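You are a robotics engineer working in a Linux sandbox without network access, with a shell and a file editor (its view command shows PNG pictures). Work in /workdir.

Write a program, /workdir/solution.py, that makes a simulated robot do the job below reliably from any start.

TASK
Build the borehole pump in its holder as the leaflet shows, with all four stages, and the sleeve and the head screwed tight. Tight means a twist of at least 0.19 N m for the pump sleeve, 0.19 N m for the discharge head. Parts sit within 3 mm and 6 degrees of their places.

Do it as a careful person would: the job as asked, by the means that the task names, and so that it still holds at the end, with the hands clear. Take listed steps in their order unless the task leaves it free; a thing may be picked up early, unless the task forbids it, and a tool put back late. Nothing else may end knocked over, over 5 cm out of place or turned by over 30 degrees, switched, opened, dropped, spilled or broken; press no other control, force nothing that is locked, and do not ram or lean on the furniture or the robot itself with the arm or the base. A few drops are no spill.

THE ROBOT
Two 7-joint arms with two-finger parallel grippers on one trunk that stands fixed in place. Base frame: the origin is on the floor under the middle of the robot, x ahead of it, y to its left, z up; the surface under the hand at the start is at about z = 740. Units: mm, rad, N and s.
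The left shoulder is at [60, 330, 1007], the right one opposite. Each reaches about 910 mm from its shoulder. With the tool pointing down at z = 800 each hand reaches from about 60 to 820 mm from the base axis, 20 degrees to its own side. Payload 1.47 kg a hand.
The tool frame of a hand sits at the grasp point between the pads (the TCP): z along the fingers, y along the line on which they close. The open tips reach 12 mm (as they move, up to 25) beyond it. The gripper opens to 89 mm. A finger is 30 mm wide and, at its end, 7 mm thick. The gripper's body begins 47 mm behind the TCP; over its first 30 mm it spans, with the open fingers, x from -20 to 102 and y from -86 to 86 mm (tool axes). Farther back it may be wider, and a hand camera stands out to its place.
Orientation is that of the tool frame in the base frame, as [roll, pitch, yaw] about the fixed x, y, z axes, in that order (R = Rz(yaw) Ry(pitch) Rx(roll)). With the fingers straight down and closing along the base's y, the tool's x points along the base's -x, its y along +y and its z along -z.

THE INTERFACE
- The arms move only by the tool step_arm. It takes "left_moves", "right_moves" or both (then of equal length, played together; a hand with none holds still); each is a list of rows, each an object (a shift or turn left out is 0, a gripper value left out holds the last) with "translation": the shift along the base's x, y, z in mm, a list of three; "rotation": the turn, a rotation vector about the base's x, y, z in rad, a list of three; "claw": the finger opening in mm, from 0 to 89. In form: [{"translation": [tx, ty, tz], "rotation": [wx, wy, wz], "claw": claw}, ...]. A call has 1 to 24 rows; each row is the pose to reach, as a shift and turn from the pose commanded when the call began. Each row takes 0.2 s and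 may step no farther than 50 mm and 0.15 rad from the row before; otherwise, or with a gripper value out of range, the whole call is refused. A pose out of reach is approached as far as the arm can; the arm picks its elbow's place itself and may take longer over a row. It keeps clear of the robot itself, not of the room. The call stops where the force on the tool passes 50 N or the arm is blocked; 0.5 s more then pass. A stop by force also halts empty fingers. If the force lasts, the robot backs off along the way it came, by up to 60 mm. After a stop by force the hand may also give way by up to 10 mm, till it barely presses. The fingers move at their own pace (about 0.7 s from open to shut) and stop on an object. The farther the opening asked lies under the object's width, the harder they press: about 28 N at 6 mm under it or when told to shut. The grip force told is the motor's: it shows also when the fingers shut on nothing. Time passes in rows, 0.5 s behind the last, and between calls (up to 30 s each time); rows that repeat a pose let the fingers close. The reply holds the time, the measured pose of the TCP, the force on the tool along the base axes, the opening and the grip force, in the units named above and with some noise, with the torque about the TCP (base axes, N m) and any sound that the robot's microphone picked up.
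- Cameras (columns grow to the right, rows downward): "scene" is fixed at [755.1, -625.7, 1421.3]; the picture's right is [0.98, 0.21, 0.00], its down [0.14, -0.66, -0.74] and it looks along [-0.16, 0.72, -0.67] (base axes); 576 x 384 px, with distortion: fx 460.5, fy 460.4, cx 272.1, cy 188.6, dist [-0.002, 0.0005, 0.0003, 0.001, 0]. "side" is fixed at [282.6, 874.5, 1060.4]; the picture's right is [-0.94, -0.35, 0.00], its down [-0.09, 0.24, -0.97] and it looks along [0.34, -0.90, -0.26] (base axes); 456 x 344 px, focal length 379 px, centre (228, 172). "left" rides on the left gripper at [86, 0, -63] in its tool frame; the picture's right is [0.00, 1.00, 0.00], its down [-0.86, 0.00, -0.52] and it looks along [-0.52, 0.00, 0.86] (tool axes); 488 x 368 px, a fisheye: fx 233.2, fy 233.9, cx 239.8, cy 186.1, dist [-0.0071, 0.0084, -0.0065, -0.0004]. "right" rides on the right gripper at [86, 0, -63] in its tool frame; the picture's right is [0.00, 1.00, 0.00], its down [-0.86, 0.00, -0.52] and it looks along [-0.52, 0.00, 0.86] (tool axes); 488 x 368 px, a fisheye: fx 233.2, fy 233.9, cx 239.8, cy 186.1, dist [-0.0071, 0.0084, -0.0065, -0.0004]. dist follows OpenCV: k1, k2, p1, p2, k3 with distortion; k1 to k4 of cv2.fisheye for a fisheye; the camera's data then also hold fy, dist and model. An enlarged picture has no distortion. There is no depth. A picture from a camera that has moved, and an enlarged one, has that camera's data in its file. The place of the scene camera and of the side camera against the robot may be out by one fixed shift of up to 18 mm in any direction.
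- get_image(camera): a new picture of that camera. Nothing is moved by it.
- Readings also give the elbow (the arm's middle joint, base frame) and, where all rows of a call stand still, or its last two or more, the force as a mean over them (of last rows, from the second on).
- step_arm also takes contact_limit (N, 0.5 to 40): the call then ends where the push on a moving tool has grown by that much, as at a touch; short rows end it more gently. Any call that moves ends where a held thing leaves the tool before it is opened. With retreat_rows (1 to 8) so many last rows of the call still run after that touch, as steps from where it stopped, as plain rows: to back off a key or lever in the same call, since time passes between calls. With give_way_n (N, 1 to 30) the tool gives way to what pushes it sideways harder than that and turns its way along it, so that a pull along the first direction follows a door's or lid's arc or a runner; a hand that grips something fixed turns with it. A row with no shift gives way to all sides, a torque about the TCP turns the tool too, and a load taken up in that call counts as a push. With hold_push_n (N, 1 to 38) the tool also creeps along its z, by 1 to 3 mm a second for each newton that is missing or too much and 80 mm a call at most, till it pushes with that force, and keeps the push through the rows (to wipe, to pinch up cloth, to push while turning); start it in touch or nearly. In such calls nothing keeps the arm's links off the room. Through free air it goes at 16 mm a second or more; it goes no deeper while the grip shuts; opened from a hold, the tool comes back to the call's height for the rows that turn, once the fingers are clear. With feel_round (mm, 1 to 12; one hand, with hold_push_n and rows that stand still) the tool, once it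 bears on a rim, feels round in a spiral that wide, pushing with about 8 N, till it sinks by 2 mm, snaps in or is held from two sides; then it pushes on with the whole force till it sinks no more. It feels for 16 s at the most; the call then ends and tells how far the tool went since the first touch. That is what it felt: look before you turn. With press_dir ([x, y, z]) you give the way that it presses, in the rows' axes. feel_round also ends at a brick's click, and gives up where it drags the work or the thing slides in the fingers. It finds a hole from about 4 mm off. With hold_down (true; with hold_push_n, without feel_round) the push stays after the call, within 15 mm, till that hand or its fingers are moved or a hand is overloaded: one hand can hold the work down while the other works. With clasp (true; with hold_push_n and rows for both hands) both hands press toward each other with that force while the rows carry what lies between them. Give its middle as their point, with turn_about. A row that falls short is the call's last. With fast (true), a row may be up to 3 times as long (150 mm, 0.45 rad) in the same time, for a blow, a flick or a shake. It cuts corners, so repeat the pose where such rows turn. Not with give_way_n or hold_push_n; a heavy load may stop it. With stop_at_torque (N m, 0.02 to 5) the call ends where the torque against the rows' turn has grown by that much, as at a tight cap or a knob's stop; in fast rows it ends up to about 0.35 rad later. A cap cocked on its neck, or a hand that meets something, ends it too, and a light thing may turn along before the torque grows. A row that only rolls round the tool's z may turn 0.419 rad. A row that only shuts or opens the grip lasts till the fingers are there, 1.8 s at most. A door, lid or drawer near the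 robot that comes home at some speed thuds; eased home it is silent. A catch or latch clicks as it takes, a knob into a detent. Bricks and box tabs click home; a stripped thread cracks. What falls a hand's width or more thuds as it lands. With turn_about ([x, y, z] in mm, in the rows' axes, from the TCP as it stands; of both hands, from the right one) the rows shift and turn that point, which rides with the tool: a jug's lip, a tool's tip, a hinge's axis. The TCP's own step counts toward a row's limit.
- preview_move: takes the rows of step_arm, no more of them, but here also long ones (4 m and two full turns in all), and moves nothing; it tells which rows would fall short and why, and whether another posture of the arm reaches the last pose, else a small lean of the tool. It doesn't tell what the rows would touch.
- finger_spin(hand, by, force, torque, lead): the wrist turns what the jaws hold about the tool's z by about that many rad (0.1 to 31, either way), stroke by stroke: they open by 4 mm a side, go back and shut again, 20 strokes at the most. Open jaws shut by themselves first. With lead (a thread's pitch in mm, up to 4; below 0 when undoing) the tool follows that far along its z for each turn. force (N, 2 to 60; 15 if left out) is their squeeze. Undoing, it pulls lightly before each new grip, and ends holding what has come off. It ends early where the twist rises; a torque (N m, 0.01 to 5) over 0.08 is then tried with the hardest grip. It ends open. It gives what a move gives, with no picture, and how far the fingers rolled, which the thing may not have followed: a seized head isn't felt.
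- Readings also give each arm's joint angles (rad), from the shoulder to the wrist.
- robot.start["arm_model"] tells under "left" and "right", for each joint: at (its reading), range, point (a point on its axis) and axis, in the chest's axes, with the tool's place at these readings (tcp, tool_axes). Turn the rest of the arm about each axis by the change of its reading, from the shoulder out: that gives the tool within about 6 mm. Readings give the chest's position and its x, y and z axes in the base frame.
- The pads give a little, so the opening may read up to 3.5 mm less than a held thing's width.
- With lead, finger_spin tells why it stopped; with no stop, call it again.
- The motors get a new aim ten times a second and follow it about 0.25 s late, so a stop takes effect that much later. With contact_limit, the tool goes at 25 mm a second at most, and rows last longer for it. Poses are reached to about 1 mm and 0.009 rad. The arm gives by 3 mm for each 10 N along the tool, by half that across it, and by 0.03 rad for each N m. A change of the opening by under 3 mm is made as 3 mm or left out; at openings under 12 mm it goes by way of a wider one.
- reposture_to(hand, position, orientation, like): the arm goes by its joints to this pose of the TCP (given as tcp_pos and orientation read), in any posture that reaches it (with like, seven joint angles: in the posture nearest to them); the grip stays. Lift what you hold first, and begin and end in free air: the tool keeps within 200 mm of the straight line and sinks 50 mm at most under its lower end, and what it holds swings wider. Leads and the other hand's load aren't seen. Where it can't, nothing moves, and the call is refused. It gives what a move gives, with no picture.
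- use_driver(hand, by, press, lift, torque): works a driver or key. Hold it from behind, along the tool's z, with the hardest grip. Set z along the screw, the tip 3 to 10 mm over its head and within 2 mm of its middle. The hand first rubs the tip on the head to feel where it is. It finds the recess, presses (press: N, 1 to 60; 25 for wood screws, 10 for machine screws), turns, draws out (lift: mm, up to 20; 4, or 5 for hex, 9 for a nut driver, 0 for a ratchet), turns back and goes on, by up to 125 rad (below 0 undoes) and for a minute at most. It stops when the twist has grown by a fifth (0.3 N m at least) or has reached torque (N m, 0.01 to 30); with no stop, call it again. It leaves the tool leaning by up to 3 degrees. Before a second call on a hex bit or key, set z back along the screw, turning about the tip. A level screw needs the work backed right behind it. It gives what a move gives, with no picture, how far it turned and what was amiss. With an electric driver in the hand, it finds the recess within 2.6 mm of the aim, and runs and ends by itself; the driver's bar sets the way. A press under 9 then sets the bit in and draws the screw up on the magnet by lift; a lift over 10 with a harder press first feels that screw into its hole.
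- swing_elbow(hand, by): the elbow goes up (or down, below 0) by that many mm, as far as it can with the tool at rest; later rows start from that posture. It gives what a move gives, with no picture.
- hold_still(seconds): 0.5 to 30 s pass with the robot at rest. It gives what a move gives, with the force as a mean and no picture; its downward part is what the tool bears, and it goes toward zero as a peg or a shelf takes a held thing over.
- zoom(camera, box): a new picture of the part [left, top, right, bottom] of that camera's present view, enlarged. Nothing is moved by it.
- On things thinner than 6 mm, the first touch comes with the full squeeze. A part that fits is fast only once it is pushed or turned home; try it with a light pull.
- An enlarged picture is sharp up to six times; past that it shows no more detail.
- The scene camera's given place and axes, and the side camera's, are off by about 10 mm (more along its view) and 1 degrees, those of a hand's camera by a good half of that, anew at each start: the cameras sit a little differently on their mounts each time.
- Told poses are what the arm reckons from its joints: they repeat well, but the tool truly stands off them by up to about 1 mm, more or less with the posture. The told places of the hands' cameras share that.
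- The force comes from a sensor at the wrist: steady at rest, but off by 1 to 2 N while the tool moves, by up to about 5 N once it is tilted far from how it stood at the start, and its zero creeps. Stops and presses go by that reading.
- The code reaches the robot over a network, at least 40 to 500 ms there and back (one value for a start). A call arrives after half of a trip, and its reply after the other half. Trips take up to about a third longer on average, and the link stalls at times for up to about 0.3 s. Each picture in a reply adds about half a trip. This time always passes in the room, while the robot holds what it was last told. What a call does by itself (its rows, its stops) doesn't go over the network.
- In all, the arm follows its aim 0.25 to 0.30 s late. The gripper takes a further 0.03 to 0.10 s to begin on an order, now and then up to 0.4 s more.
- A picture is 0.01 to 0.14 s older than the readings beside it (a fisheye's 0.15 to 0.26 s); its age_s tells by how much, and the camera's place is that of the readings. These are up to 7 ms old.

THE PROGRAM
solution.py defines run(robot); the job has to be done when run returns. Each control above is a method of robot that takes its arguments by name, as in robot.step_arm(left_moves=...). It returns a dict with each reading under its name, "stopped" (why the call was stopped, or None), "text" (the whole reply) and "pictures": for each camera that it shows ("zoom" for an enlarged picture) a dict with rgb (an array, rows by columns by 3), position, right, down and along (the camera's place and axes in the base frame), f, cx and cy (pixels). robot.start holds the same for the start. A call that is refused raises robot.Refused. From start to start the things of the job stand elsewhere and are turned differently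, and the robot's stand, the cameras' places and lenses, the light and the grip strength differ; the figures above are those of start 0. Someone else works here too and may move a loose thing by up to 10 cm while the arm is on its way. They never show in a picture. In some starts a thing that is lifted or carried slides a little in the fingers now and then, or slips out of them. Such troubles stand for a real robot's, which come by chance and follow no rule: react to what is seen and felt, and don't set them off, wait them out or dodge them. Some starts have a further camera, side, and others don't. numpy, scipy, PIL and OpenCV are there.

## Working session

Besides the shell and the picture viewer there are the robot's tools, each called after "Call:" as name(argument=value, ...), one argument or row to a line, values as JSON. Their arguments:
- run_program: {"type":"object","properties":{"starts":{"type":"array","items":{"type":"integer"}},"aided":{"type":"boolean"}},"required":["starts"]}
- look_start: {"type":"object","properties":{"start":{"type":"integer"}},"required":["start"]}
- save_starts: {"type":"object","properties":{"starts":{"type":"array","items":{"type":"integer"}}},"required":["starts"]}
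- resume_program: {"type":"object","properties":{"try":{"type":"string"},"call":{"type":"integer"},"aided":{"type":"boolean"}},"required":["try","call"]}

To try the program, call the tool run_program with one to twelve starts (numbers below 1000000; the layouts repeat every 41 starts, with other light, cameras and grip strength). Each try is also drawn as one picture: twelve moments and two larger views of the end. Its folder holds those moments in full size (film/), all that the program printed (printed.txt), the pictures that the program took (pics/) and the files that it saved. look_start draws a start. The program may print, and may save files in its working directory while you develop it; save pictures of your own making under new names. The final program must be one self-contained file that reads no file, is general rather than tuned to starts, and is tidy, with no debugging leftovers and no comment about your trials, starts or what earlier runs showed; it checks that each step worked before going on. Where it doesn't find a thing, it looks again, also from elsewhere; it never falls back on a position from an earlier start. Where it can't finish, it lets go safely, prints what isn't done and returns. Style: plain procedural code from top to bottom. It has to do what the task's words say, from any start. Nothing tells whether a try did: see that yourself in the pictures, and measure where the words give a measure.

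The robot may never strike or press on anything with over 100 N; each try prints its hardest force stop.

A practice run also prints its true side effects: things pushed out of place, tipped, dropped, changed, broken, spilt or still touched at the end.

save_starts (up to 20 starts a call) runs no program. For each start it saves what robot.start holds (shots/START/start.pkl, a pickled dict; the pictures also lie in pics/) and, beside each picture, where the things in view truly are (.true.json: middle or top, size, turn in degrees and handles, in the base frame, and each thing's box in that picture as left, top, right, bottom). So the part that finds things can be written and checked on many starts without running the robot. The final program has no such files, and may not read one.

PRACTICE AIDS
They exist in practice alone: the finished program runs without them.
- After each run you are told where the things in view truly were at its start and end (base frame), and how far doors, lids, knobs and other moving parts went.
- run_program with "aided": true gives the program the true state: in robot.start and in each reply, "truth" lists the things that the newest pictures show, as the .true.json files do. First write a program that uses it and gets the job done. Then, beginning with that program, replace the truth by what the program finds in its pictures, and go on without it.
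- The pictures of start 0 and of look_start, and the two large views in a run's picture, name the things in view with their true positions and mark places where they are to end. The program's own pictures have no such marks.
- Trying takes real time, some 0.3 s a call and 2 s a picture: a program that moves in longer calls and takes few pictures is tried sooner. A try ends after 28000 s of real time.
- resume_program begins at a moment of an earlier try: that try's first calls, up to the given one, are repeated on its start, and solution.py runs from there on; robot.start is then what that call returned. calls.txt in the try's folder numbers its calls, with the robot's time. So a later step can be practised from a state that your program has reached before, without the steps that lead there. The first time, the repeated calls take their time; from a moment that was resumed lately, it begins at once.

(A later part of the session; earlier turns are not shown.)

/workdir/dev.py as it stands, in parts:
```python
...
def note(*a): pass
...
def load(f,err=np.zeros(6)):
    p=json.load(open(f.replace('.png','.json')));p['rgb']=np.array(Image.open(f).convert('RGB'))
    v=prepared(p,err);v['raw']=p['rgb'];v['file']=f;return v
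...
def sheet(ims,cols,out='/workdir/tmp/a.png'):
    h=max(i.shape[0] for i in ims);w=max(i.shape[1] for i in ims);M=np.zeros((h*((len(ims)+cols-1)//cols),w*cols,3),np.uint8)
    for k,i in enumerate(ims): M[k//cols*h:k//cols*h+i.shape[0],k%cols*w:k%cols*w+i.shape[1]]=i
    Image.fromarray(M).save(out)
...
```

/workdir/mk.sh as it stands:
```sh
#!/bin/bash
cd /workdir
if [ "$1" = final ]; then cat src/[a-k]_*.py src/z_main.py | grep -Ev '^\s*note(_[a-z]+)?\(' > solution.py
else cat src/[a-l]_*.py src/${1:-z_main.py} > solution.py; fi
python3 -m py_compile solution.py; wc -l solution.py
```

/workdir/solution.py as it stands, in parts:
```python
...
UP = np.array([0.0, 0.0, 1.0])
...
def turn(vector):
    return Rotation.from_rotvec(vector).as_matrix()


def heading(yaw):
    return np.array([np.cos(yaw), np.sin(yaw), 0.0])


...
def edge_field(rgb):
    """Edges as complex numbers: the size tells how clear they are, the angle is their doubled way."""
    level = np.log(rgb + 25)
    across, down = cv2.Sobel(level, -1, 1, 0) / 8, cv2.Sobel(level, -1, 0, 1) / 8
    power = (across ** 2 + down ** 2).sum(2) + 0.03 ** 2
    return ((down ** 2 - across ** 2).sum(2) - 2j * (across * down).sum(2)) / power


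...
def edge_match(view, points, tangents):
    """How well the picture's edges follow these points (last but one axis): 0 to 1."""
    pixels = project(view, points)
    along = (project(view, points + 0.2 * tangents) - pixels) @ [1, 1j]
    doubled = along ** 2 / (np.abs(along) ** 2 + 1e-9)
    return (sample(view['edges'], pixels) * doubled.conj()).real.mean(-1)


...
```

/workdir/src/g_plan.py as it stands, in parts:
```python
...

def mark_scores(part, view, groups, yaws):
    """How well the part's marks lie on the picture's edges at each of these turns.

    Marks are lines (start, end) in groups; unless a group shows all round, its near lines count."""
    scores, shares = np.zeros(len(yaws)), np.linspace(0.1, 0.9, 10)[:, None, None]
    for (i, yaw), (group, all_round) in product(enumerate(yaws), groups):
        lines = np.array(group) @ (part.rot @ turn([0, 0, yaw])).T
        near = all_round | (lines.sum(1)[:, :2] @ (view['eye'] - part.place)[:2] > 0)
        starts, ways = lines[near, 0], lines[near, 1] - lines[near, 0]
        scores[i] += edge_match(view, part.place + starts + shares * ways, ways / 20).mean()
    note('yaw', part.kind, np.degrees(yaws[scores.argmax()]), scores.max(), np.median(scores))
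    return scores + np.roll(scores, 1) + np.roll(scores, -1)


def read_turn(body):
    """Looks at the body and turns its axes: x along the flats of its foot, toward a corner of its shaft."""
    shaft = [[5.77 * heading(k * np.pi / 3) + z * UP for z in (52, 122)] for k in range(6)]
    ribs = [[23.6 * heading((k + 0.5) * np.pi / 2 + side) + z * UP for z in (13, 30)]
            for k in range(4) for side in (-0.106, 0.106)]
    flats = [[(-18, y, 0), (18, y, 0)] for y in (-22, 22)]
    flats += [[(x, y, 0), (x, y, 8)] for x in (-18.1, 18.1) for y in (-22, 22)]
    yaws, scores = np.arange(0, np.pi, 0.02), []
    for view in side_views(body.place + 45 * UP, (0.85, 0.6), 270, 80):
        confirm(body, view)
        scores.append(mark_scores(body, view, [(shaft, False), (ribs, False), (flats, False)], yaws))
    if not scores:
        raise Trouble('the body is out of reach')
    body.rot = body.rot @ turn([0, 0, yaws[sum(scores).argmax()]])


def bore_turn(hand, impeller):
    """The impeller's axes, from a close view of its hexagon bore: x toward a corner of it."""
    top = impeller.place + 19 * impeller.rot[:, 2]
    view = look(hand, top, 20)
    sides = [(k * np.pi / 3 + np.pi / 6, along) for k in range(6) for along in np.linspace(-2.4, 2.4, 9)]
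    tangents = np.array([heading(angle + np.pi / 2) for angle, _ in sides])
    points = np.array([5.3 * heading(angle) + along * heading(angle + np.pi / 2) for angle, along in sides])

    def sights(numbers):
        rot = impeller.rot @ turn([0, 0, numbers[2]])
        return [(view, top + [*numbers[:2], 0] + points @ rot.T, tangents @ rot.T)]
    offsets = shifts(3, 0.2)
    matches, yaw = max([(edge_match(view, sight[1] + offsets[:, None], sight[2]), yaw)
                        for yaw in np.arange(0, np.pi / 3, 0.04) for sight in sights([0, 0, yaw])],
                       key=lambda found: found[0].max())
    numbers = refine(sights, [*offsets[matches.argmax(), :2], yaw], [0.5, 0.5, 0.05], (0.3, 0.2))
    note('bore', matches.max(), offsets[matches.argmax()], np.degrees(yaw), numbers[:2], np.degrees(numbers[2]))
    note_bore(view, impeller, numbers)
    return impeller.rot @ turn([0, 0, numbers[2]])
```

```bash
cd /workdir; for d in runs/058_*; do echo $d; grep -E "bore|BORE|YAWS (body|impeller|head|sleeve)" $d/notes.txt | cut -c1-170; done
cat > t33.py <<'EOF'
from dev import *
ims=[]
for f in sorted(glob.glob(sys.argv[1]+'/bore_*.pkl')):
    v,part,t=pickle.load(open(f,'rb'));ims.append(cv2.resize(np.uint8(v['rgb']),(300,300)))
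sheet(ims,5)
EOF
python3 t33.py 'runs/058_*'
```

```text
runs/058_start100016
150 YAWS body [('bod', 821, 0.0)]
219 bore 0.7 [-0.2  0.   0. ] 57.3 [-0.34  0.03] 56.02
219 BORE error 0.44 -94.0
230 YAWS impeller [('bod', 821, -1.0), ('imp', 803, 3.0)]
290 bore 0.83 [-0.2 -0.2  0. ] 13.75 [-0.17 -0.17] 13.35
290 BORE error 0.36 -77.0
301 YAWS impeller [('bod', 821, -1.0), ('imp', 803, 3.0), ('imp', 823, 2.0)]
361 bore 0.87 [-0.2  0.   0. ] 16.04 [-0.2  0.1] 15.52
361 BORE error -0.07 46.0
372 YAWS impeller [('bod', 821, -1.0), ('imp', 803, 2.0), ('imp', 844, -1.0), ('imp', 823, 2.0)]
431 bore 0.99 [ 0.2 -0.2  0. ] 16.04 [ 0.15 -0.23] 16.22
431 BORE error 0.25 -14.0
443 YAWS impeller [('bod', 821, -1.0), ('imp', 803, 2.0), ('imp', 843, -1.0), ('imp', 864, -1.0), ('imp', 823, 2.0)]
696 YAWS sleeve [('bod', 821, -1.0), ('imp', 803, 2.0), ('imp', 843, -1.0), ('imp', 863, -1.0), ('imp', 823, 2.0)]
799 YAWS sleeve [('bod', 821, 2.0), ('imp', 803, 4.0), ('imp', 843, 1.0), ('imp', 863, 1.0), ('imp', 823, 4.0)]
836 YAWS head [('bod', 821, 1.0), ('imp', 803, 4.0), ('imp', 843, 1.0), ('imp', 863, 1.0), ('imp', 823, 4.0)]
938 YAWS head [('bod', 821, -1.0), ('imp', 803, 1.0), ('imp', 843, -2.0), ('imp', 863, -1.0), ('imp', 823, 1.0)]
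runs/058_start100018
158 YAWS body [('bod', 821, 0.0)]
231 bore 0.9 [-0.2 -0.2  0. ] 4.58 [-0.13 -0.09] 5.79
231 BORE error -0.91 -143.0
244 YAWS impeller [('bod', 821, 0.0), ('imp', 803, -3.0)]
317 bore 0.94 [-0.2  0.   0. ] 45.84 [-0.21 -0.04] 45.34
317 BORE error 0.24 -165.0
329 YAWS impeller [('bod', 821, 0.0), ('imp', 823, 0.0), ('imp', 803, -3.0)]
396 bore 0.86 [-0.2  0.   0. ] 2.29 [-0.33 -0.1 ] 2.44
396 BORE error 0.56 92.0
408 YAWS impeller [('bod', 821, 0.0), ('imp', 823, 0.0), ('imp', 803, -2.0), ('imp', 844, 2.0)]
470 bore 0.98 [ 0.  -0.2  0. ] 50.42 [-0.17 -0.33] 50.68
470 BORE error -0.21 -159.0
482 YAWS impeller [('bod', 821, 0.0), ('imp', 823, 0.0), ('imp', 803, -2.0), ('imp', 843, 1.0), ('imp', 864, -2.0)]
758 YAWS sleeve [('bod', 821, 0.0), ('imp', 823, -1.0), ('imp', 803, -2.0), ('imp', 843, 0.0), ('imp', 863, 0.0)]
856 YAWS sleeve [('bod', 821, -2.0), ('imp', 823, -2.0), ('imp', 803, -3.0), ('imp', 843, -1.0), ('imp', 863, -1.0)]
890 YAWS head [('bod', 821, -2.0), ('imp', 823, -2.0), ('imp', 803, -3.0), ('imp', 843, -1.0), ('imp', 863, -1.0)]
987 YAWS head [('bod', 821, -1.0), ('imp', 823, -2.0), ('imp', 803, -3.0), ('imp', 843, -1.0), ('imp', 863, -1.0)]
runs/058_start100019
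149 YAWS body [('bod', 821, 0.0)]
218 bore 0.98 [ 0.  -0.2  0. ] 25.21 [-0.01 -0.2 ] 24.03
218 BORE error 0.04 114.0
231 YAWS impeller [('bod', 821, 0.0), ('imp', 803, 0.0)]
294 bore 0.97 [-0.2  0.   0. ] 13.75 [-0.16 -0.08] 13.29
294 BORE error 0.39 103.0
306 YAWS impeller [('bod', 821, 0.0), ('imp', 803, 0.0), ('imp', 823, 0.0)]
367 bore 0.96 [-0.2  0.   0. ] 11.46 [-0.13 -0.01] 11.9
367 BORE error -0.29 102.0
378 YAWS impeller [('bod', 821, 0.0), ('imp', 803, 0.0), ('imp', 823, 0.0), ('imp', 843, 0.0)]
440 bore 0.99 [ 0.2 -0.2  0. ] 11.46 [ 0.21 -0.15] 10.62
440 BORE error 0.54 40.0
451 YAWS impeller [('bod', 821, 0.0), ('imp', 803, 0.0), ('imp', 823, 0.0), ('imp', 864, 1.0), ('imp', 843, 0.0)]
724 YAWS sleeve [('bod', 821, 0.0), ('imp', 803, 0.0), ('imp', 823, 0.0), ('imp', 863, 0.0), ('imp', 843, 0.0)]
819 YAWS sleeve [('bod', 821, 1.0), ('imp', 803, 1.0), ('imp', 823, 1.0), ('imp', 863, 0.0), ('imp', 843, 1.0)]
850 YAWS head [('bod', 821, 1.0), ('imp', 803, 1.0), ('imp', 823, 1.0), ('imp', 863, 0.0), ('imp', 843, 1.0)]
945 YAWS head [('bod', 821, 1.0), ('imp', 803, 1.0), ('imp', 823, 0.0), ('imp', 863, 0.0), ('imp', 843, 1.0)]
runs/058_start245
130 YAWS body [('bod', 821, 0.0)]
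188 bore 0.82 [-0.4  0.2  0. ] 32.09 [-0.44  0.16] 33.7
188 BORE error -0.21 -56.0
200 YAWS impeller [('bod', 821, -1.0), ('imp', 803, -1.0)]
251 bore 0.76 [-0.6  0.   0. ] 6.88 [-0.75 -0.01] 8.02
251 BORE error 0.17 -142.0
262 YAWS impeller [('bod', 821, 0.0), ('imp', 823, 0.0), ('imp', 803, -1.0)]
315 bore 0.94 [-0.4  0.2  0. ] 0.0 [-0.3   0.14] -1.44
315 BORE error 0.47 -152.0
326 YAWS impeller [('bod', 821, 0.0), ('imp', 823, 0.0), ('imp', 803, 0.0), ('imp', 843, -1.0)]
380 bore 0.86 [-1.2  0.2  0. ] 22.92 [-1.18  0.11] 20.69
380 BORE error 0.08 51.0
391 YAWS impeller [('bod', 821, 0.0), ('imp', 823, 0.0), ('imp', 803, 0.0), ('imp', 864, 0.0), ('imp', 843, 0.0)]
636 YAWS sleeve [('bod', 821, 0.0), ('imp', 823, 0.0), ('imp', 803, 0.0), ('imp', 863, 0.0), ('imp', 843, 0.0)]
733 YAWS sleeve [('bod', 821, 2.0), ('imp', 823, 2.0), ('imp', 803, 2.0), ('imp', 863, 1.0), ('imp', 843, 1.0)]
762 YAWS head [('bod', 821, 0.0), ('imp', 823, 0.0), ('imp', 803, 0.0), ('imp', 863, -1.0), ('imp', 843, 0.0)]
857 YAWS head [('bod', 821, -2.0), ('imp', 823, -1.0), ('imp', 803, -1.0), ('imp', 863, -2.0), ('imp', 843, -1.0)]
runs/058_start250
168 YAWS body [('bod', 821, 0.0)]
248 bore 0.86 [-0.2  0.   0. ] 11.46 [-0.19 -0.06] 11.74
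248 BORE error -0.19 102.0
260 YAWS impeller [('bod', 821, 0.0), ('imp', 803, 2.0)]
326 bore 0.95 [ 0.  -0.2  0. ] 2.29 [-0.12 -0.09] 3.2
326 BORE error -0.38 -146.0
339 YAWS impeller [('bod', 821, 0.0), ('imp', 803, 2.0), ('imp', 823, 1.0)]
415 bore 0.94 [-0.2  0.   0. ] 27.5 [-0.2  -0.08] 27.2
415 BORE error 0.49 117.0
427 YAWS impeller [('bod', 821, 0.0), ('imp', 844, 0.0), ('imp', 803, 2.0), ('imp', 823, 1.0)]
502 bore 0.79 [-0.2  0.   0. ] 2.29 [-0.2  -0.07] 1.53
502 BORE error -0.46 -88.0
514 YAWS impeller [('bod', 821, 0.0), ('imp', 843, -1.0), ('imp', 864, 1.0), ('imp', 803, 2.0), ('imp', 823, 0.0)]
923 YAWS sleeve [('bod', 821, 0.0), ('imp', 843, -1.0), ('imp', 863, 0.0), ('imp', 803, 2.0), ('imp', 823, 0.0)]
1020 YAWS sleeve [('bod', 821, -1.0), ('imp', 843, -2.0), ('imp', 863, -1.0), ('imp', 803, 1.0), ('imp', 823, -1.0)]
1058 YAWS head [('bod', 821, -1.0), ('imp', 843, -2.0), ('imp', 863, -1.0), ('imp', 803, 1.0), ('imp', 823, -1.0)]
1156 YAWS head [('bod', 821, -1.0), ('imp', 843, 0.0), ('imp', 863, 0.0), ('imp', 803, 2.0), ('imp', 823, 1.0)]
```

View /workdir/tmp/a.png

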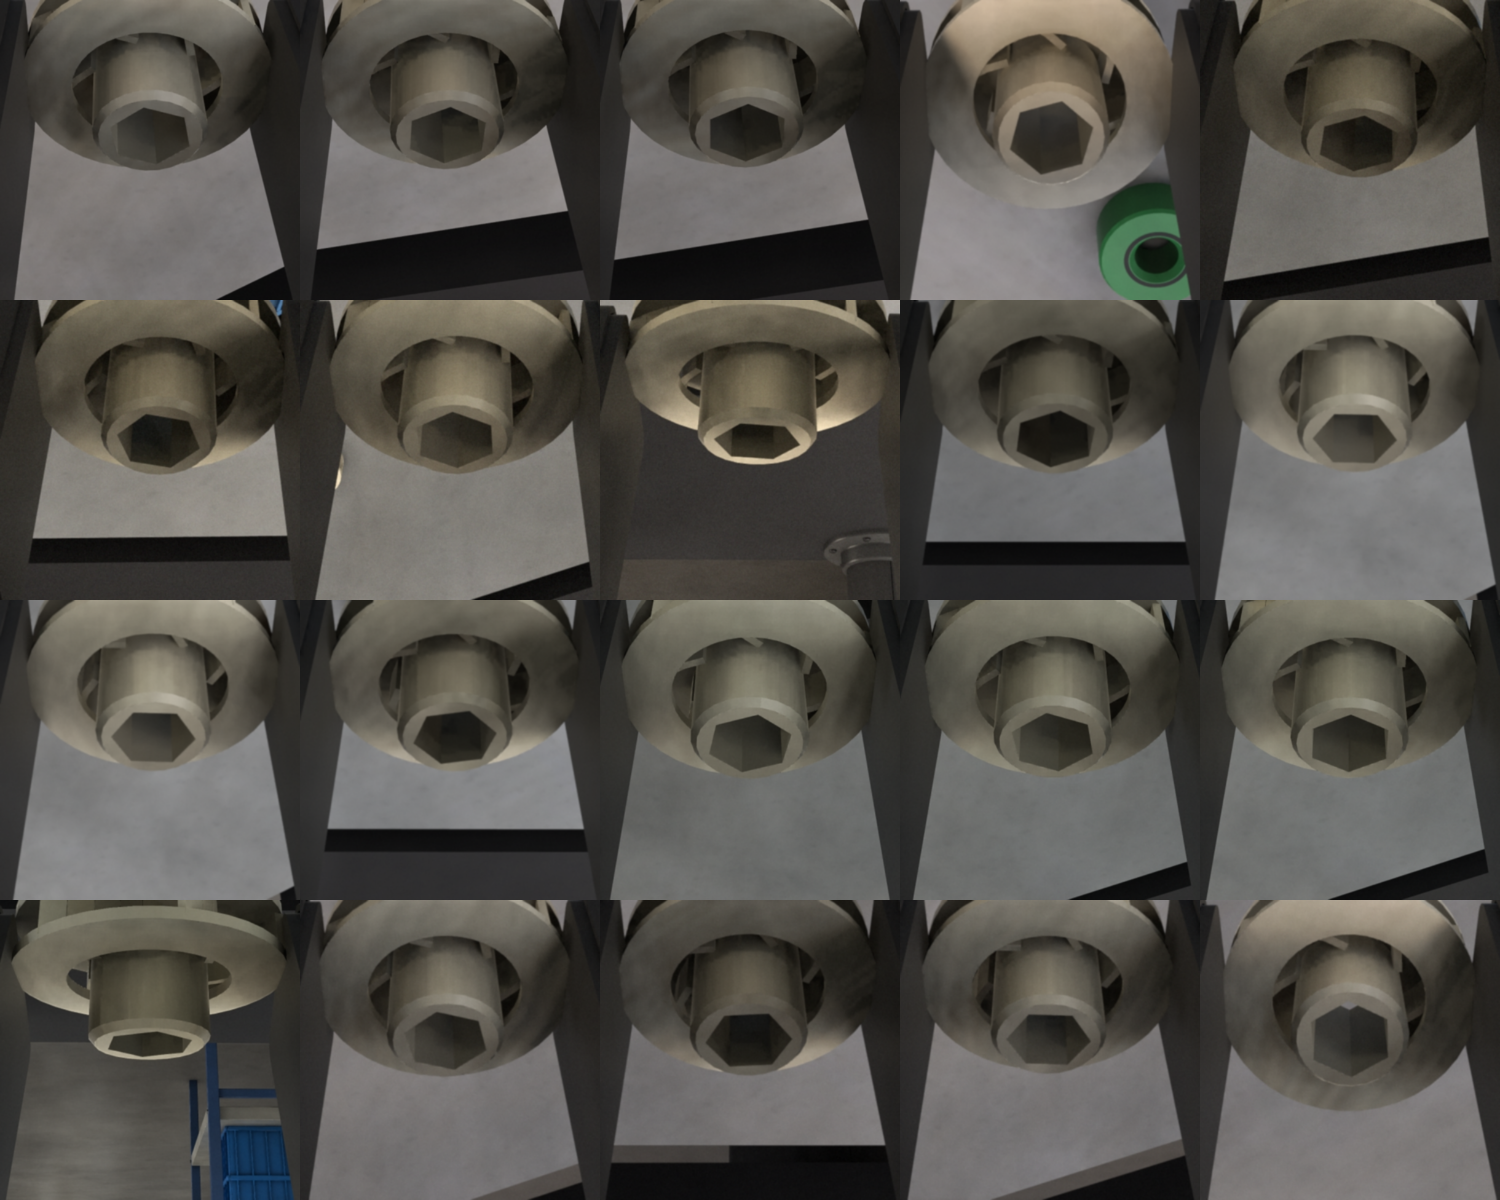

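```bash
cd /workdir; python3 - <<'EOF'
p='src/g_plan.py';s=open(p).read()
a=s.index('def mark_scores');b=s.index('def read_turn')
s=s[:a]+'''def mark_scores(part, view, groups, yaws):
    """How well the near ones of the part's marks, groups of lines, lie on the picture's edges at each turn."""
    scores, shares = np.zeros(len(yaws)), np.linspace(0.1, 0.9, 10)[:, None, None]
    for (i, yaw), group in product(enumerate(yaws), groups):
        lines = np.array(group) @ (part.rot @ turn([0, 0, yaw])).T
        near = lines.sum(1)[:, :2] @ (view['eye'] - part.place)[:2] > 0
        starts, ways = lines[near, 0], lines[near, 1] - lines[near, 0]
        scores[i] += edge_match(view, part.place + starts + shares * ways, ways / 20).mean()
    note('yaw', part.kind, np.degrees(yaws[scores.argmax()]), scores.max(), np.median(scores))
    return scores + np.roll(scores, 1) + np.roll(scores, -1)


'''+s[b:]
s=s.replace("[(shaft, False), (ribs, False), (flats, False)]","(shaft, ribs, flats)")
s=s.replace('''    sides = [(k * np.pi / 3 + np.pi / 6, along) for k in range(6) for along in np.linspace(-2.4, 2.4, 9)]
    tangents = np.array([heading(angle + np.pi / 2) for angle, _ in sides])
    points = np.array([5.3 * heading(angle) + along * heading(angle + np.pi / 2) for angle, along in sides])
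''','''    normals = np.repeat([heading((k + 0.5) * np.pi / 3) for k in range(6)], 9, 0)
    tangents = np.cross(UP, normals)
    points = 5.3 * normals + np.tile(np.linspace(-2.4, 2.4, 9), 6)[:, None] * tangents
''')
open(p,'w').write(s)
EOF
cat > t34.py <<'EOF'
from dev import *
E=[]
for f in sorted(glob.glob('runs/058_*/bore_*.pkl')):
    v,part,t=pickle.load(open(f,'rb'));v['rgb']=np.float32(v['rgb']);v['edges']=edge_field(v['rgb'])
    look=lambda *a:v;note_bore=lambda *a:None
    import dev;dev.look=look;dev.note_bore=note_bore
    r=bore_turn('left',part);E.append((np.degrees(np.arctan2(r[1,0],r[0,0]))-t['yaw']+30)%60-30)
print(np.array(E))
EOF
python3 t34.py; ./mk.sh final; diff tmp/final_054.py solution.py; awk 'length>120' solution.py; grep -nE "note|open\(|pickle|truth" solution.py; grep -B3 -A12 finger_spin runs/057_start100018/calls.txt | head -50
```

```text
[ 0.44  0.36 -0.07  0.25 -0.91  0.24  0.57 -0.21  0.04  0.39 -0.29  0.53 -0.22  0.17  0.47  0.09 -0.19 -0.38  0.49 -0.43]
1547 solution.py
991,993c991
<     """How well the part's marks lie on the picture's edges at each of these turns.
< 
<     Marks are lines (start, end) in groups; unless a group shows all round, its near lines count."""
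---
>     """How well the near ones of the part's marks, groups of lines, lie on the picture's edges at each turn."""
995c993
<     for (i, yaw), (group, all_round) in product(enumerate(yaws), groups):
---
>     for (i, yaw), group in product(enumerate(yaws), groups):
997c995
<         near = all_round | (lines.sum(1)[:, :2] @ (view['eye'] - part.place)[:2] > 0)
---
>         near = lines.sum(1)[:, :2] @ (view['eye'] - part.place)[:2] > 0
1013c1011
<         scores.append(mark_scores(body, view, [(shaft, False), (ribs, False), (flats, False)], yaws))
---
>         scores.append(mark_scores(body, view, (shaft, ribs, flats), yaws))
1019,1023c1017,1033
< def bore_turn(impeller, view):
<     """The impeller's axes: x toward a corner of its hexagon bore."""
<     bore = [[6.1 * heading(angle) + 19 * UP for angle in np.array([k, k + 1]) * np.pi / 3] for k in range(6)]
<     yaws = np.arange(0, np.pi / 3, 0.02)
<     return impeller.rot @ turn([0, 0, yaws[mark_scores(impeller, view, [(bore, True)], yaws).argmax()]])
---
> def bore_turn(hand, impeller):
>     """The impeller's axes, from a close view of its hexagon bore: x toward a corner of it."""
>     top = impeller.place + 19 * impeller.rot[:, 2]
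>     view = look(hand, top, 20)
>     normals = np.repeat([heading((k + 0.5) * np.pi / 3) for k in range(6)], 9, 0)
>     tangents = np.cross(UP, normals)
>     points = 5.3 * normals + np.tile(np.linspace(-2.4, 2.4, 9), 6)[:, None] * tangents
> 
>     def sights(numbers):
>         rot = impeller.rot @ turn([0, 0, numbers[2]])
>         return [(view, top + [*numbers[:2], 0] + points @ rot.T, tangents @ rot.T)]
>     offsets = shifts(3, 0.2)
>     matches, yaw = max([(edge_match(view, sight[1] + offsets[:, None], sight[2]), yaw)
>                         for yaw in np.arange(0, np.pi / 3, 0.04) for sight in sights([0, 0, yaw])],
>                        key=lambda found: found[0].max())
>     numbers = refine(sights, [*offsets[matches.argmax(), :2], yaw], [0.5, 0.5, 0.05], (0.3, 0.2))
>     return impeller.rot @ turn([0, 0, numbers[2]])
1346c1356
<             S.held.rot = pose(hand)[1].T @ bore_turn(carried(), view)
---
>             S.held.rot = pose(hand)[1].T @ bore_turn(hand, carried())
448 807.9 s reposture_to
449 809.2 s step_arm
450 812.2 s step_arm
451 873.9 s finger_spin
452 933.5 s finger_spin
453 993.8 s finger_spin
454 995.9 s step_arm
455 1001.6 s step_arm
456 1004.7 s step_arm
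457 1007.3 s step_arm
458 1009.3 s reposture_to
459 1011.6 s step_arm
460 1015.1 s step_arm
461 1016.7 s step_arm
462 1018.2 s step_arm
463 1023.0 s step_arm
464 1025.0 s reposture_to
465 1026.4 s step_arm
--
527 1160.5 s reposture_to
528 1162.4 s step_arm
529 1165.5 s step_arm
530 1216.4 s finger_spin
531 1244.2 s finger_spin
532 1245.8 s step_arm
533 1247.3 s step_arm
534 1248.6 s hold_still
535 1249.0 s zoom
536 1251.6 s reposture_to
537 1253.5 s step_arm
538 1254.9 s hold_still
539 1255.2 s zoom
540 1256.9 s step_arm
541 1259.8 s step_arm
542 1261.6 s step_arm
543 1263.1 s step_arm
--
556 1287.8 s reposture_to
557 1289.2 s step_arm
558 1292.1 s step_arm
559 1343.6 s finger_spin
560 1378.1 s finger_spin
561 1379.7 s step_arm
562 1381.2 s step_arm
563 1382.6 s hold_still
564 1383.1 s zoom
565 1385.8 s reposture_to
```

Call:
run_program(
  starts=[100021,100022,100023,100024,100025,100026,100027,100028,100029,100030],
  aided=false,
)

```text
start 100021: the program ran to its end; ended at 978 s after 479 calls; force stops 0; side effects: none; picture: runs/059_start100021/film.png
truly, at the start (base frame, mm): inlet body middle [700.0, 179.0, 813.0], turned 15.0 degrees; inlet screen middle [685.0, -44.0, 752.0], turned 117.0 degrees; stage impeller middle [499.0, -44.0, 749.0], turned -85.0 degrees; stage diffuser middle [703.0, -322.0, 750.0], turned 48.0 degrees; stage impeller middle [592.0, 325.0, 749.0], turned 91.0 degrees; stage diffuser middle [408.0, -147.0, 750.0], turned -112.0 degrees; stage impeller middle [605.0, 207.0, 749.0], turned -74.0 degrees; stage diffuser middle [555.0, -393.0, 750.0], turned -121.0 degrees; stage impeller middle [528.0, 133.0, 749.0], turned 150.0 degrees; stage diffuser middle [419.0, 22.0, 750.0], turned -151.0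 degrees; bearing spider middle [500.0, 56.0, 748.0], turned -107.0 degrees; flanged shaft bush middle [693.0, 302.0, 752.0], turned -31.0 degrees; valve seat middle [531.0, -307.0, 749.0], turned 59.0 degrees; valve poppet middle [608.0, -279.0, 754.0], turned -140.0 degrees; pump sleeve middle [711.0, -154.0, 769.0], turned 113.0 degrees; discharge head middle [567.0, -128.0, 762.0], turned 39.0 degrees
truly, at the end (base frame, mm): inlet body middle [570.0, -20.0, 821.0], turned 88.0 degrees; inlet screen middle [570.0, -20.0, 770.0], turned -108.0 degrees; stage impeller middle [570.0, -20.0, 803.0], turned 89.0 degrees; stage diffuser middle [570.0, -21.0, 804.0], turned 171.0 degrees; stage impeller middle [570.0, -20.0, 863.0], turned 148.0 degrees; stage diffuser middle [570.0, -21.0, 864.0], turned -116.0 degrees; stage impeller middle [570.0, -21.0, 823.0], turned 27.0 degrees; stage diffuser middle [570.0, -20.0, 824.0], turned 14.0 degrees; stage impeller middle [570.0, -21.0, 843.0], turned -151.0 degrees; stage diffuser middle [570.0, -20.0, 844.0], turned -48.0 degrees; bearing spider middle [570.0, -21.0, 882.0], turned -124.0 degrees; flanged shaft bush middle [570.0, -20.0, 886.0], turned 35.0 degrees; valve seat middle [570.0, -20.0, 899.0], turned 175.0 degrees; valve poppet middle [570.0, -20.0, 915.0], turned -19.0 degrees; pump sleeve middle [570.0, -20.0, 850.0], turned 40.0 degrees; discharge head middle [570.0, -20.0, 932.0], turned 103.0 degrees
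The pump is built, with the sleeve and the head screwed tight.

start 100022: the program ran to its end; ended at 943 s after 514 calls; force stops 0; side effects: none; picture: runs/059_start100022/film.png
truly, at the start (base frame, mm): inlet body middle [558.0, 187.0, 813.0], turned -179.0 degrees; inlet screen middle [530.0, 345.0, 752.0], turned -73.0 degrees; stage impeller middle [645.0, 289.0, 749.0], turned 140.0 degrees; stage diffuser middle [716.0, -77.0, 750.0], turned -7.0 degrees; stage impeller middle [528.0, 47.0, 749.0], turned 163.0 degrees; stage diffuser middle [724.0, 47.0, 750.0], turned 140.0 degrees; stage impeller middle [484.0, -94.0, 749.0], turned 180.0 degrees; stage diffuser middle [624.0, -302.0, 750.0], turned 0.0 degrees; stage impeller middle [724.0, 254.0, 749.0], turned -158.0 degrees; stage diffuser middle [753.0, -168.0, 750.0], turned 128.0 degrees; bearing spider middle [654.0, 409.0, 748.0], turned -177.0 degrees; flanged shaft bush middle [412.0, 220.0, 752.0], turned 67.0 degrees; valve seat middle [658.0, -181.0, 749.0], turned 174.0 degrees; valve poppet middle [837.0, -49.0, 754.0], turned -26.0 degrees; pump sleeve middle [357.0, -79.0, 769.0], turned 4.0 degrees; discharge head middle [572.0, -99.0, 762.0], turned 98.0 degrees
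truly, at the end (base frame, mm): inlet body middle [620.0, 30.0, 821.0], turned -88.0 degrees; inlet screen middle [620.0, 30.0, 770.0], turned -116.0 degrees; stage impeller middle [620.0, 30.0, 823.0], turned -148.0 degrees; stage diffuser middle [621.0, 30.0, 844.0], turned 102.0 degrees; stage impeller middle [620.0, 30.0, 803.0], turned 152.0 degrees; stage diffuser middle [620.0, 30.0, 804.0], turned -160.0 degrees; stage impeller middle [620.0, 31.0, 863.0], turned -88.0 degrees; stage diffuser middle [620.0, 30.0, 824.0], turned 152.0 degrees; stage impeller middle [620.0, 30.0, 843.0], turned -88.0 degrees; stage diffuser middle [620.0, 30.0, 864.0], turned -142.0 degrees; bearing spider middle [620.0, 30.0, 882.0], turned -116.0 degrees; flanged shaft bush middle [620.0, 30.0, 886.0], turned 161.0 degrees; valve seat middle [620.0, 30.0, 899.0], turned -79.0 degrees; valve poppet middle [621.0, 30.0, 915.0], turned -29.0 degrees; pump sleeve middle [620.0, 30.0, 850.0], turned 137.0 degrees; discharge head middle [620.0, 30.0, 932.0], turned -157.0 degrees
Trying again: the diffuser was not gripped.
The pump is built, with the sleeve and the head screwed tight.

start 100023: the program ran to its end; ended at 841 s after 474 calls; force stops 0; side effects: none; picture: runs/059_start100023/film.png
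truly, at the start (base frame, mm): inlet body middle [650.0, 60.0, 813.0], turned -143.0 degrees; inlet screen middle [712.0, 219.0, 752.0], turned -33.0 degrees; stage impeller middle [425.0, 100.0, 749.0], turned 23.0 degrees; stage diffuser middle [516.0, 88.0, 750.0], turned 45.0 degrees; stage impeller middle [592.0, 361.0, 749.0], turned -63.0 degrees; stage diffuser middle [569.0, -339.0, 750.0], turned 88.0 degrees; stage impeller middle [670.0, 141.0, 749.0], turned -6.0 degrees; stage diffuser middle [615.0, -141.0, 750.0], turned -92.0 degrees; stage impeller middle [472.0, -15.0, 749.0], turned -166.0 degrees; stage diffuser middle [722.0, -260.0, 750.0], turned 41.0 degrees; bearing spider middle [514.0, 177.0, 748.0], turned 170.0 degrees; flanged shaft bush middle [523.0, 380.0, 752.0], turned -144.0 degrees; valve seat middle [395.0, -274.0, 749.0], turned 125.0 degrees; valve poppet middle [538.0, -110.0, 754.0], turned -26.0 degrees; pump sleeve middle [712.0, -118.0, 769.0], turned 151.0 degrees; discharge head middle [624.0, -232.0, 762.0], turned 0.0 degrees
truly, at the end (base frame, mm): inlet body middle [570.0, -20.0, 821.0], turned -91.0 degrees; inlet screen middle [570.0, -20.0, 770.0], turned 100.0 degrees; stage impeller middle [570.0, -20.0, 863.0], turned 89.0 degrees; stage diffuser middle [570.0, -20.0, 804.0], turned 116.0 degrees; stage impeller middle [570.0, -20.0, 823.0], turned -31.0 degrees; stage diffuser middle [570.0, -20.0, 824.0], turned -151.0 degrees; stage impeller middle [570.0, -20.0, 843.0], turned 89.0 degrees; stage diffuser middle [570.0, -20.0, 864.0], turned -18.0 degrees; stage impeller middle [570.0, -20.0, 803.0], turned -91.0 degrees; stage diffuser middle [570.0, -20.0, 844.0], turned 161.0 degrees; bearing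 spider middle [570.0, -19.0, 882.0], turned -103.0 degrees; flanged shaft bush middle [570.0, -20.0, 886.0], turned -88.0 degrees; valve seat middle [570.0, -20.0, 899.0], turned 50.0 degrees; valve poppet middle [570.0, -19.0, 918.0], turned 153.0 degrees; pump sleeve middle [570.0, -20.0, 850.0], turned 41.0 degrees; discharge head middle [570.0, -20.0, 932.0], turned 117.0 degrees
The pump is built, with the sleeve and the head screwed tight.

start 100024: the program ran to its end; ended at 997 s after 501 calls; force stops 0; side effects: none; picture: runs/059_start100024/film.png
truly, at the start (base frame, mm): inlet body middle [620.0, -136.0, 813.0], turned -18.0 degrees; inlet screen middle [583.0, 222.0, 752.0], turned 36.0 degrees; stage impeller middle [488.0, 136.0, 749.0], turned -125.0 degrees; stage diffuser middle [387.0, -3.0, 750.0], turned 171.0 degrees; stage impeller middle [495.0, -17.0, 749.0], turned 146.0 degrees; stage diffuser middle [413.0, -99.0, 750.0], turned 59.0 degrees; stage impeller middle [740.0, 215.0, 749.0], turned 48.0 degrees; stage diffuser middle [540.0, -225.0, 750.0], turned -70.0 degrees; stage impeller middle [706.0, 394.0, 749.0], turned 38.0 degrees; stage diffuser middle [646.0, 77.0, 750.0], turned -3.0 degrees; bearing spider middle [426.0, 327.0, 748.0], turned -31.0 degrees; flanged shaft bush middle [514.0, 69.0, 752.0], turned -165.0 degrees; valve seat middle [598.0, -378.0, 749.0], turned 108.0 degrees; valve poppet middle [643.0, 11.0, 754.0], turned 123.0 degrees; pump sleeve middle [832.0, -107.0, 769.0], turned 163.0 degrees; discharge head middle [728.0, -251.0, 762.0], turned 67.0 degrees
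truly, at the end (base frame, mm): inlet body middle [570.0, 29.0, 821.0], turned 89.0 degrees; inlet screen middle [570.0, 29.0, 770.0], turned -25.0 degrees; stage impeller middle [570.0, 29.0, 863.0], turned -91.0 degrees; stage diffuser middle [570.0, 29.0, 864.0], turned -85.0 degrees; stage impeller middle [570.0, 29.0, 803.0], turned 94.0 degrees; stage diffuser middle [570.0, 29.0, 844.0], turned 179.0 degrees; stage impeller middle [570.0, 29.0, 843.0], turned 149.0 degrees; stage diffuser middle [570.0, 29.0, 824.0], turned 50.0 degrees; stage impeller middle [570.0, 29.0, 823.0], turned 89.0 degrees; stage diffuser middle [570.0, 29.0, 804.0], turned -31.0 degrees; bearing spider middle [570.0, 29.0, 882.0], turned -151.0 degrees; flanged shaft bush middle [570.0, 30.0, 886.0], turned -111.0 degrees; valve seat middle [570.0, 29.0, 899.0], turned -115.0 degrees; valve poppet middle [569.0, 29.0, 915.0], turned 151.0 degrees; pump sleeve middle [570.0, 29.0, 850.0], turned -55.0 degrees; discharge head middle [570.0, 29.0, 932.0], turned -175.0 degrees
The pump is built, with the sleeve and the head screwed tight.

start 100025: the program ran to its end; ended at 999 s after 542 calls; force stops 0; side effects: none; picture: runs/059_start100025/film.png
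truly, at the start (base frame, mm): inlet body middle [464.0, 261.0, 813.0], turned -114.0 degrees; inlet screen middle [696.0, 189.0, 752.0], turned -12.0 degrees; stage impeller middle [357.0, 329.0, 749.0], turned 53.0 degrees; stage diffuser middle [695.0, 281.0, 750.0], turned -41.0 degrees; stage impeller middle [427.0, 517.0, 749.0], turned -17.0 degrees; stage diffuser middle [564.0, -238.0, 750.0], turned -21.0 degrees; stage impeller middle [606.0, 26.0, 749.0], turned -170.0 degrees; stage diffuser middle [325.0, 73.0, 750.0], turned 91.0 degrees; stage impeller middle [521.0, 359.0, 749.0], turned -125.0 degrees; stage diffuser middle [465.0, 140.0, 750.0], turned -1.0 degrees; bearing spider middle [348.0, 433.0, 748.0], turned 151.0 degrees; flanged shaft bush middle [629.0, 340.0, 752.0], turned 147.0 degrees; valve seat middle [756.0, -128.0, 749.0], turned 12.0 degrees; valve poppet middle [503.0, 25.0, 754.0], turned -157.0 degrees; pump sleeve middle [754.0, 67.0, 769.0], turned -41.0 degrees; discharge head middle [507.0, -115.0, 762.0], turned -147.0 degrees
truly, at the end (base frame, mm): inlet body middle [570.0, 180.0, 821.0], turned -89.0 degrees; inlet screen middle [570.0, 181.0, 770.0], turned 23.0 degrees; stage impeller middle [570.0, 180.0, 863.0], turned 92.0 degrees; stage diffuser middle [571.0, 180.0, 824.0], turned 56.0 degrees; stage impeller middle [570.0, 181.0, 843.0], turned -30.0 degrees; stage diffuser middle [570.0, 180.0, 864.0], turned 72.0 degrees; stage impeller middle [570.0, 180.0, 803.0], turned -88.0 degrees; stage diffuser middle [570.0, 180.0, 844.0], turned 123.0 degrees; stage impeller middle [570.0, 180.0, 823.0], turned -30.0 degrees; stage diffuser middle [571.0, 180.0, 804.0], turned 104.0 degrees; bearing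 spider middle [570.0, 180.0, 882.0], turned 123.0 degrees; flanged shaft bush middle [570.0, 180.0, 886.0], turned -83.0 degrees; valve seat middle [570.0, 180.0, 899.0], turned 118.0 degrees; valve poppet middle [571.0, 180.0, 915.0], turned -49.0 degrees; pump sleeve middle [570.0, 180.0, 850.0], turned -25.0 degrees; discharge head middle [570.0, 180.0, 932.0], turned -30.0 degrees
Trying again: the diffuser slipped out of the fingers.
Trying again: the bush slipped out of the fingers.
Trying again: the seat slipped out of the fingers.
The pump is built, with the sleeve and the head screwed tight.

start 100026: the program ran to its end; ended at 927 s after 501 calls; force stops 0; side effects: none; picture: runs/059_start100026/film.png
truly, at the start (base frame, mm): inlet body middle [854.0, -90.0, 813.0], turned -141.0 degrees; inlet screen middle [451.0, 50.0, 752.0], turned -107.0 degrees; stage impeller middle [681.0, 118.0, 749.0], turned 66.0 degrees; stage diffuser middle [656.0, 50.0, 750.0], turned -177.0 degrees; stage impeller middle [471.0, 139.0, 749.0], turned -134.0 degrees; stage diffuser middle [556.0, -189.0, 750.0], turned 152.0 degrees; stage impeller middle [505.0, 280.0, 749.0], turned 4.0 degrees; stage diffuser middle [745.0, 28.0, 750.0], turned 62.0 degrees; stage impeller middle [419.0, 265.0, 749.0], turned -68.0 degrees; stage diffuser middle [441.0, -102.0, 750.0], turned -104.0 degrees; bearing spider middle [736.0, 320.0, 748.0], turned -4.0 degrees; flanged shaft bush middle [405.0, 114.0, 752.0], turned 156.0 degrees; valve seat middle [654.0, -336.0, 749.0], turned -47.0 degrees; valve poppet middle [717.0, -189.0, 754.0], turned -117.0 degrees; pump sleeve middle [620.0, 251.0, 769.0], turned -26.0 degrees; discharge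 head middle [546.0, -26.0, 762.0], turned 127.0 degrees
truly, at the end (base frame, mm): inlet body middle [570.0, 79.0, 821.0], turned -88.0 degrees; inlet screen middle [571.0, 79.0, 770.0], turned 103.0 degrees; stage impeller middle [570.0, 79.0, 823.0], turned 153.0 degrees; stage diffuser middle [570.0, 79.0, 864.0], turned -113.0 degrees; stage impeller middle [570.0, 79.0, 803.0], turned -151.0 degrees; stage diffuser middle [570.0, 79.0, 804.0], turned -88.0 degrees; stage impeller middle [570.0, 80.0, 843.0], turned 92.0 degrees; stage diffuser middle [570.0, 79.0, 844.0], turned 18.0 degrees; stage impeller middle [570.0, 80.0, 863.0], turned 31.0 degrees; stage diffuser middle [571.0, 79.0, 824.0], turned 16.0 degrees; bearing spider middle [571.0, 79.0, 882.0], turned 58.0 degrees; flanged shaft bush middle [570.0, 79.0, 886.0], turned -101.0 degrees; valve seat middle [570.0, 79.0, 899.0], turned 89.0 degrees; valve poppet middle [570.0, 79.0, 915.0], turned 17.0 degrees; pump sleeve middle [570.0, 79.0, 850.0], turned -28.0 degrees; discharge head middle [570.0, 79.0, 932.0], turned -157.0 degrees
Trying again: the diffuser was not gripped.
The pump is built, with the sleeve and the head screwed tight.

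start 100027: the program ran to its end; ended at 929 s after 516 calls; force stops 0; side effects: none; picture: runs/059_start100027/film.png
truly, at the start (base frame, mm): inlet body middle [702.0, 48.0, 813.0], turned 113.0 degrees; inlet screen middle [627.0, 366.0, 752.0], turned -122.0 degrees; stage impeller middle [572.0, 464.0, 749.0], turned 73.0 degrees; stage diffuser middle [529.0, -74.0, 750.0], turned -75.0 degrees; stage impeller middle [493.0, 245.0, 749.0], turned -131.0 degrees; stage diffuser middle [529.0, -173.0, 750.0], turned -157.0 degrees; stage impeller middle [560.0, 283.0, 749.0], turned 88.0 degrees; stage diffuser middle [494.0, 75.0, 750.0], turned 102.0 degrees; stage impeller middle [483.0, 342.0, 749.0], turned 166.0 degrees; stage diffuser middle [339.0, -14.0, 750.0], turned 145.0 degrees; bearing spider middle [681.0, 256.0, 748.0], turned -122.0 degrees; flanged shaft bush middle [394.0, 154.0, 752.0], turned -109.0 degrees; valve seat middle [332.0, -255.0, 749.0], turned 119.0 degrees; valve poppet middle [628.0, 85.0, 754.0], turned 83.0 degrees; pump sleeve middle [785.0, -93.0, 769.0], turned -65.0 degrees; discharge head middle [573.0, -263.0, 762.0], turned -79.0 degrees
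truly, at the end (base frame, mm): inlet body middle [570.0, 80.0, 821.0], turned 89.0 degrees; inlet screen middle [570.0, 79.0, 770.0], turned 41.0 degrees; stage impeller middle [570.0, 79.0, 803.0], turned 89.0 degrees; stage diffuser middle [570.0, 80.0, 824.0], turned 32.0 degrees; stage impeller middle [570.0, 80.0, 823.0], turned -31.0 degrees; stage diffuser middle [569.0, 80.0, 864.0], turned -37.0 degrees; stage impeller middle [570.0, 80.0, 843.0], turned 150.0 degrees; stage diffuser middle [570.0, 79.0, 804.0], turned -30.0 degrees; stage impeller middle [570.0, 80.0, 863.0], turned -151.0 degrees; stage diffuser middle [570.0, 80.0, 844.0], turned -97.0 degrees; bearing spider middle [570.0, 80.0, 882.0], turned -174.0 degrees; flanged shaft bush middle [569.0, 80.0, 886.0], turned -52.0 degrees; valve seat middle [570.0, 80.0, 899.0], turned -60.0 degrees; valve poppet middle [570.0, 80.0, 915.0], turned 99.0 degrees; pump sleeve middle [570.0, 80.0, 850.0], turned -18.0 degrees; discharge head middle [570.0, 80.0, 932.0], turned 53.0 degrees
Trying again: the spider was not gripped.
The pump is built, with the sleeve and the head screwed tight.

start 100028: the program ran to its end; ended at 1078 s after 554 calls; force stops 0; side effects: none; picture: runs/059_start100028/film.png
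truly, at the start (base frame, mm): inlet body middle [485.0, -57.0, 813.0], turned 126.0 degrees; inlet screen middle [593.0, 242.0, 752.0], turned -65.0 degrees; stage impeller middle [487.0, 227.0, 749.0], turned -66.0 degrees; stage diffuser middle [368.0, 32.0, 750.0], turned -23.0 degrees; stage impeller middle [656.0, 94.0, 749.0], turned 141.0 degrees; stage diffuser middle [656.0, -140.0, 750.0], turned -9.0 degrees; stage impeller middle [401.0, 132.0, 749.0], turned -150.0 degrees; stage diffuser middle [603.0, -444.0, 750.0], turned -156.0 degrees; stage impeller middle [469.0, 44.0, 749.0], turned 80.0 degrees; stage diffuser middle [531.0, -268.0, 750.0], turned 23.0 degrees; bearing spider middle [499.0, 317.0, 748.0], turned 41.0 degrees; flanged shaft bush middle [493.0, 149.0, 752.0], turned 32.0 degrees; valve seat middle [354.0, -85.0, 749.0], turned 139.0 degrees; valve poppet middle [673.0, -63.0, 754.0], turned 158.0 degrees; pump sleeve middle [693.0, -276.0, 769.0], turned 19.0 degrees; discharge head middle [520.0, -184.0, 762.0], turned -99.0 degrees
truly, at the end (base frame, mm): inlet body middle [570.0, -21.0, 821.0], turned 92.0 degrees; inlet screen middle [570.0, -21.0, 770.0], turned 169.0 degrees; stage impeller middle [570.0, -21.0, 823.0], turned 32.0 degrees; stage diffuser middle [570.0, -21.0, 864.0], turned 80.0 degrees; stage impeller middle [570.0, -21.0, 843.0], turned -149.0 degrees; stage diffuser middle [570.0, -21.0, 804.0], turned 100.0 degrees; stage impeller middle [570.0, -21.0, 863.0], turned -88.0 degrees; stage diffuser middle [570.0, -21.0, 844.0], turned -17.0 degrees; stage impeller middle [570.0, -21.0, 803.0], turned 152.0 degrees; stage diffuser middle [570.0, -21.0, 824.0], turned 142.0 degrees; bearing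 spider middle [570.0, -20.0, 882.0], turned 104.0 degrees; flanged shaft bush middle [570.0, -20.0, 886.0], turned 130.0 degrees; valve seat middle [570.0, -20.0, 899.0], turned -101.0 degrees; valve poppet middle [570.0, -21.0, 915.0], turned -96.0 degrees; pump sleeve middle [570.0, -21.0, 850.0], turned 36.0 degrees; discharge head middle [570.0, -21.0, 932.0], turned 13.0 degrees
Trying again: the body slipped out of the fingers.
The pump is built, with the sleeve and the head screwed tight.

start 100029: the program ran to its end; ended at 957 s after 474 calls; force stops 0; side effects: none; picture: runs/059_start100029/film.png
truly, at the start (base frame, mm): inlet body middle [679.0, -25.0, 813.0], turned -64.0 degrees; inlet screen middle [731.0, 111.0, 752.0], turned 84.0 degrees; stage impeller middle [667.0, 217.0, 749.0], turned 131.0 degrees; stage diffuser middle [581.0, -78.0, 750.0], turned -160.0 degrees; stage impeller middle [389.0, 147.0, 749.0], turned -78.0 degrees; stage diffuser middle [429.0, -103.0, 750.0], turned 16.0 degrees; stage impeller middle [736.0, 226.0, 749.0], turned -83.0 degrees; stage diffuser middle [532.0, -154.0, 750.0], turned -100.0 degrees; stage impeller middle [515.0, 179.0, 749.0], turned -64.0 degrees; stage diffuser middle [644.0, 62.0, 750.0], turned 24.0 degrees; bearing spider middle [612.0, 364.0, 748.0], turned 169.0 degrees; flanged shaft bush middle [499.0, 103.0, 752.0], turned 55.0 degrees; valve seat middle [382.0, -272.0, 749.0], turned -80.0 degrees; valve poppet middle [456.0, 28.0, 754.0], turned 66.0 degrees; pump sleeve middle [776.0, -117.0, 769.0], turned 151.0 degrees; discharge head middle [607.0, -276.0, 762.0], turned 53.0 degrees
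truly, at the end (base frame, mm): inlet body middle [570.0, 30.0, 821.0], turned -89.0 degrees; inlet screen middle [570.0, 30.0, 770.0], turned 69.0 degrees; stage impeller middle [570.0, 30.0, 823.0], turned 91.0 degrees; stage diffuser middle [570.0, 30.0, 824.0], turned -100.0 degrees; stage impeller middle [570.0, 30.0, 863.0], turned -149.0 degrees; stage diffuser middle [570.0, 29.0, 864.0], turned 137.0 degrees; stage impeller middle [570.0, 30.0, 843.0], turned 31.0 degrees; stage diffuser middle [570.0, 29.0, 844.0], turned 7.0 degrees; stage impeller middle [570.0, 30.0, 803.0], turned 32.0 degrees; stage diffuser middle [570.0, 30.0, 804.0], turned -3.0 degrees; bearing spider middle [570.0, 30.0, 882.0], turned -130.0 degrees; flanged shaft bush middle [570.0, 30.0, 886.0], turned 39.0 degrees; valve seat middle [570.0, 29.0, 899.0], turned -152.0 degrees; valve poppet middle [569.0, 29.0, 915.0], turned 173.0 degrees; pump sleeve middle [570.0, 30.0, 850.0], turned -64.0 degrees; discharge head middle [570.0, 30.0, 932.0], turned 172.0 degrees
The pump is built, with the sleeve and the head screwed tight.

start 100030: the program ran to its end; ended at 692 s after 436 calls; force stops 0; side effects: none; picture: runs/059_start100030/film.png
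truly, at the start (base frame, mm): inlet body middle [379.0, 103.0, 813.0], turned -173.0 degrees; inlet screen middle [726.0, 191.0, 752.0], turned -98.0 degrees; stage impeller middle [461.0, 117.0, 749.0], turned 87.0 degrees; stage diffuser middle [446.0, 193.0, 750.0], turned 82.0 degrees; stage impeller middle [489.0, 38.0, 749.0], turned 10.0 degrees; stage diffuser middle [541.0, -45.0, 750.0], turned -100.0 degrees; stage impeller middle [585.0, 189.0, 749.0], turned 8.0 degrees; stage diffuser middle [721.0, 93.0, 750.0], turned -9.0 degrees; stage impeller middle [395.0, 264.0, 749.0], turned 91.0 degrees; stage diffuser middle [455.0, -95.0, 750.0], turned 40.0 degrees; bearing spider middle [510.0, 427.0, 748.0], turned 119.0 degrees; flanged shaft bush middle [544.0, 245.0, 752.0], turned 77.0 degrees; valve seat middle [612.0, -215.0, 749.0], turned 12.0 degrees; valve poppet middle [539.0, -163.0, 754.0], turned 119.0 degrees; pump sleeve middle [711.0, -135.0, 769.0], turned 177.0 degrees; discharge head middle [606.0, -314.0, 762.0], turned -8.0 degrees
truly, at the end (base frame, mm): inlet body middle [571.0, 80.0, 821.0], turned -90.0 degrees; inlet screen middle [570.0, 80.0, 770.0], turned -115.0 degrees; stage impeller middle [571.0, 80.0, 843.0], turned 150.0 degrees; stage diffuser middle [571.0, 80.0, 844.0], turned -26.0 degrees; stage impeller middle [571.0, 80.0, 803.0], turned -30.0 degrees; stage diffuser middle [572.0, 80.0, 804.0], turned 8.0 degrees; stage impeller middle [571.0, 80.0, 823.0], turned -88.0 degrees; stage diffuser middle [571.0, 79.0, 864.0], turned 6.0 degrees; stage impeller middle [571.0, 80.0, 863.0], turned 30.0 degrees; stage diffuser middle [571.0, 80.0, 824.0], turned 159.0 degrees; bearing spider middle [571.0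, 81.0, 882.0], turned -64.0 degrees; flanged shaft bush middle [571.0, 80.0, 886.0], turned 161.0 degrees; valve seat middle [570.0, 81.0, 899.0], turned 149.0 degrees; valve poppet middle [548.0, 2.0, 755.0], turned 106.0 degrees; pump sleeve middle [711.0, -135.0, 769.0], turned 177.0 degrees; discharge head middle [606.0, -314.0, 762.0], turned -8.0 degrees
Trying again: the screen slipped out of the fingers.
Trying again: the spider slipped out of the fingers.
Trying again: the poppet slipped out of the fingers.
Trying again: there is no way to grip the poppet.
Trying again: there is no way to grip the poppet.
Trying again: there is no way to grip the poppet.
Trying again: there is no way to grip the poppet.
Stopped: the poppet could not be built in. Not done: poppet, sleeve, head
```

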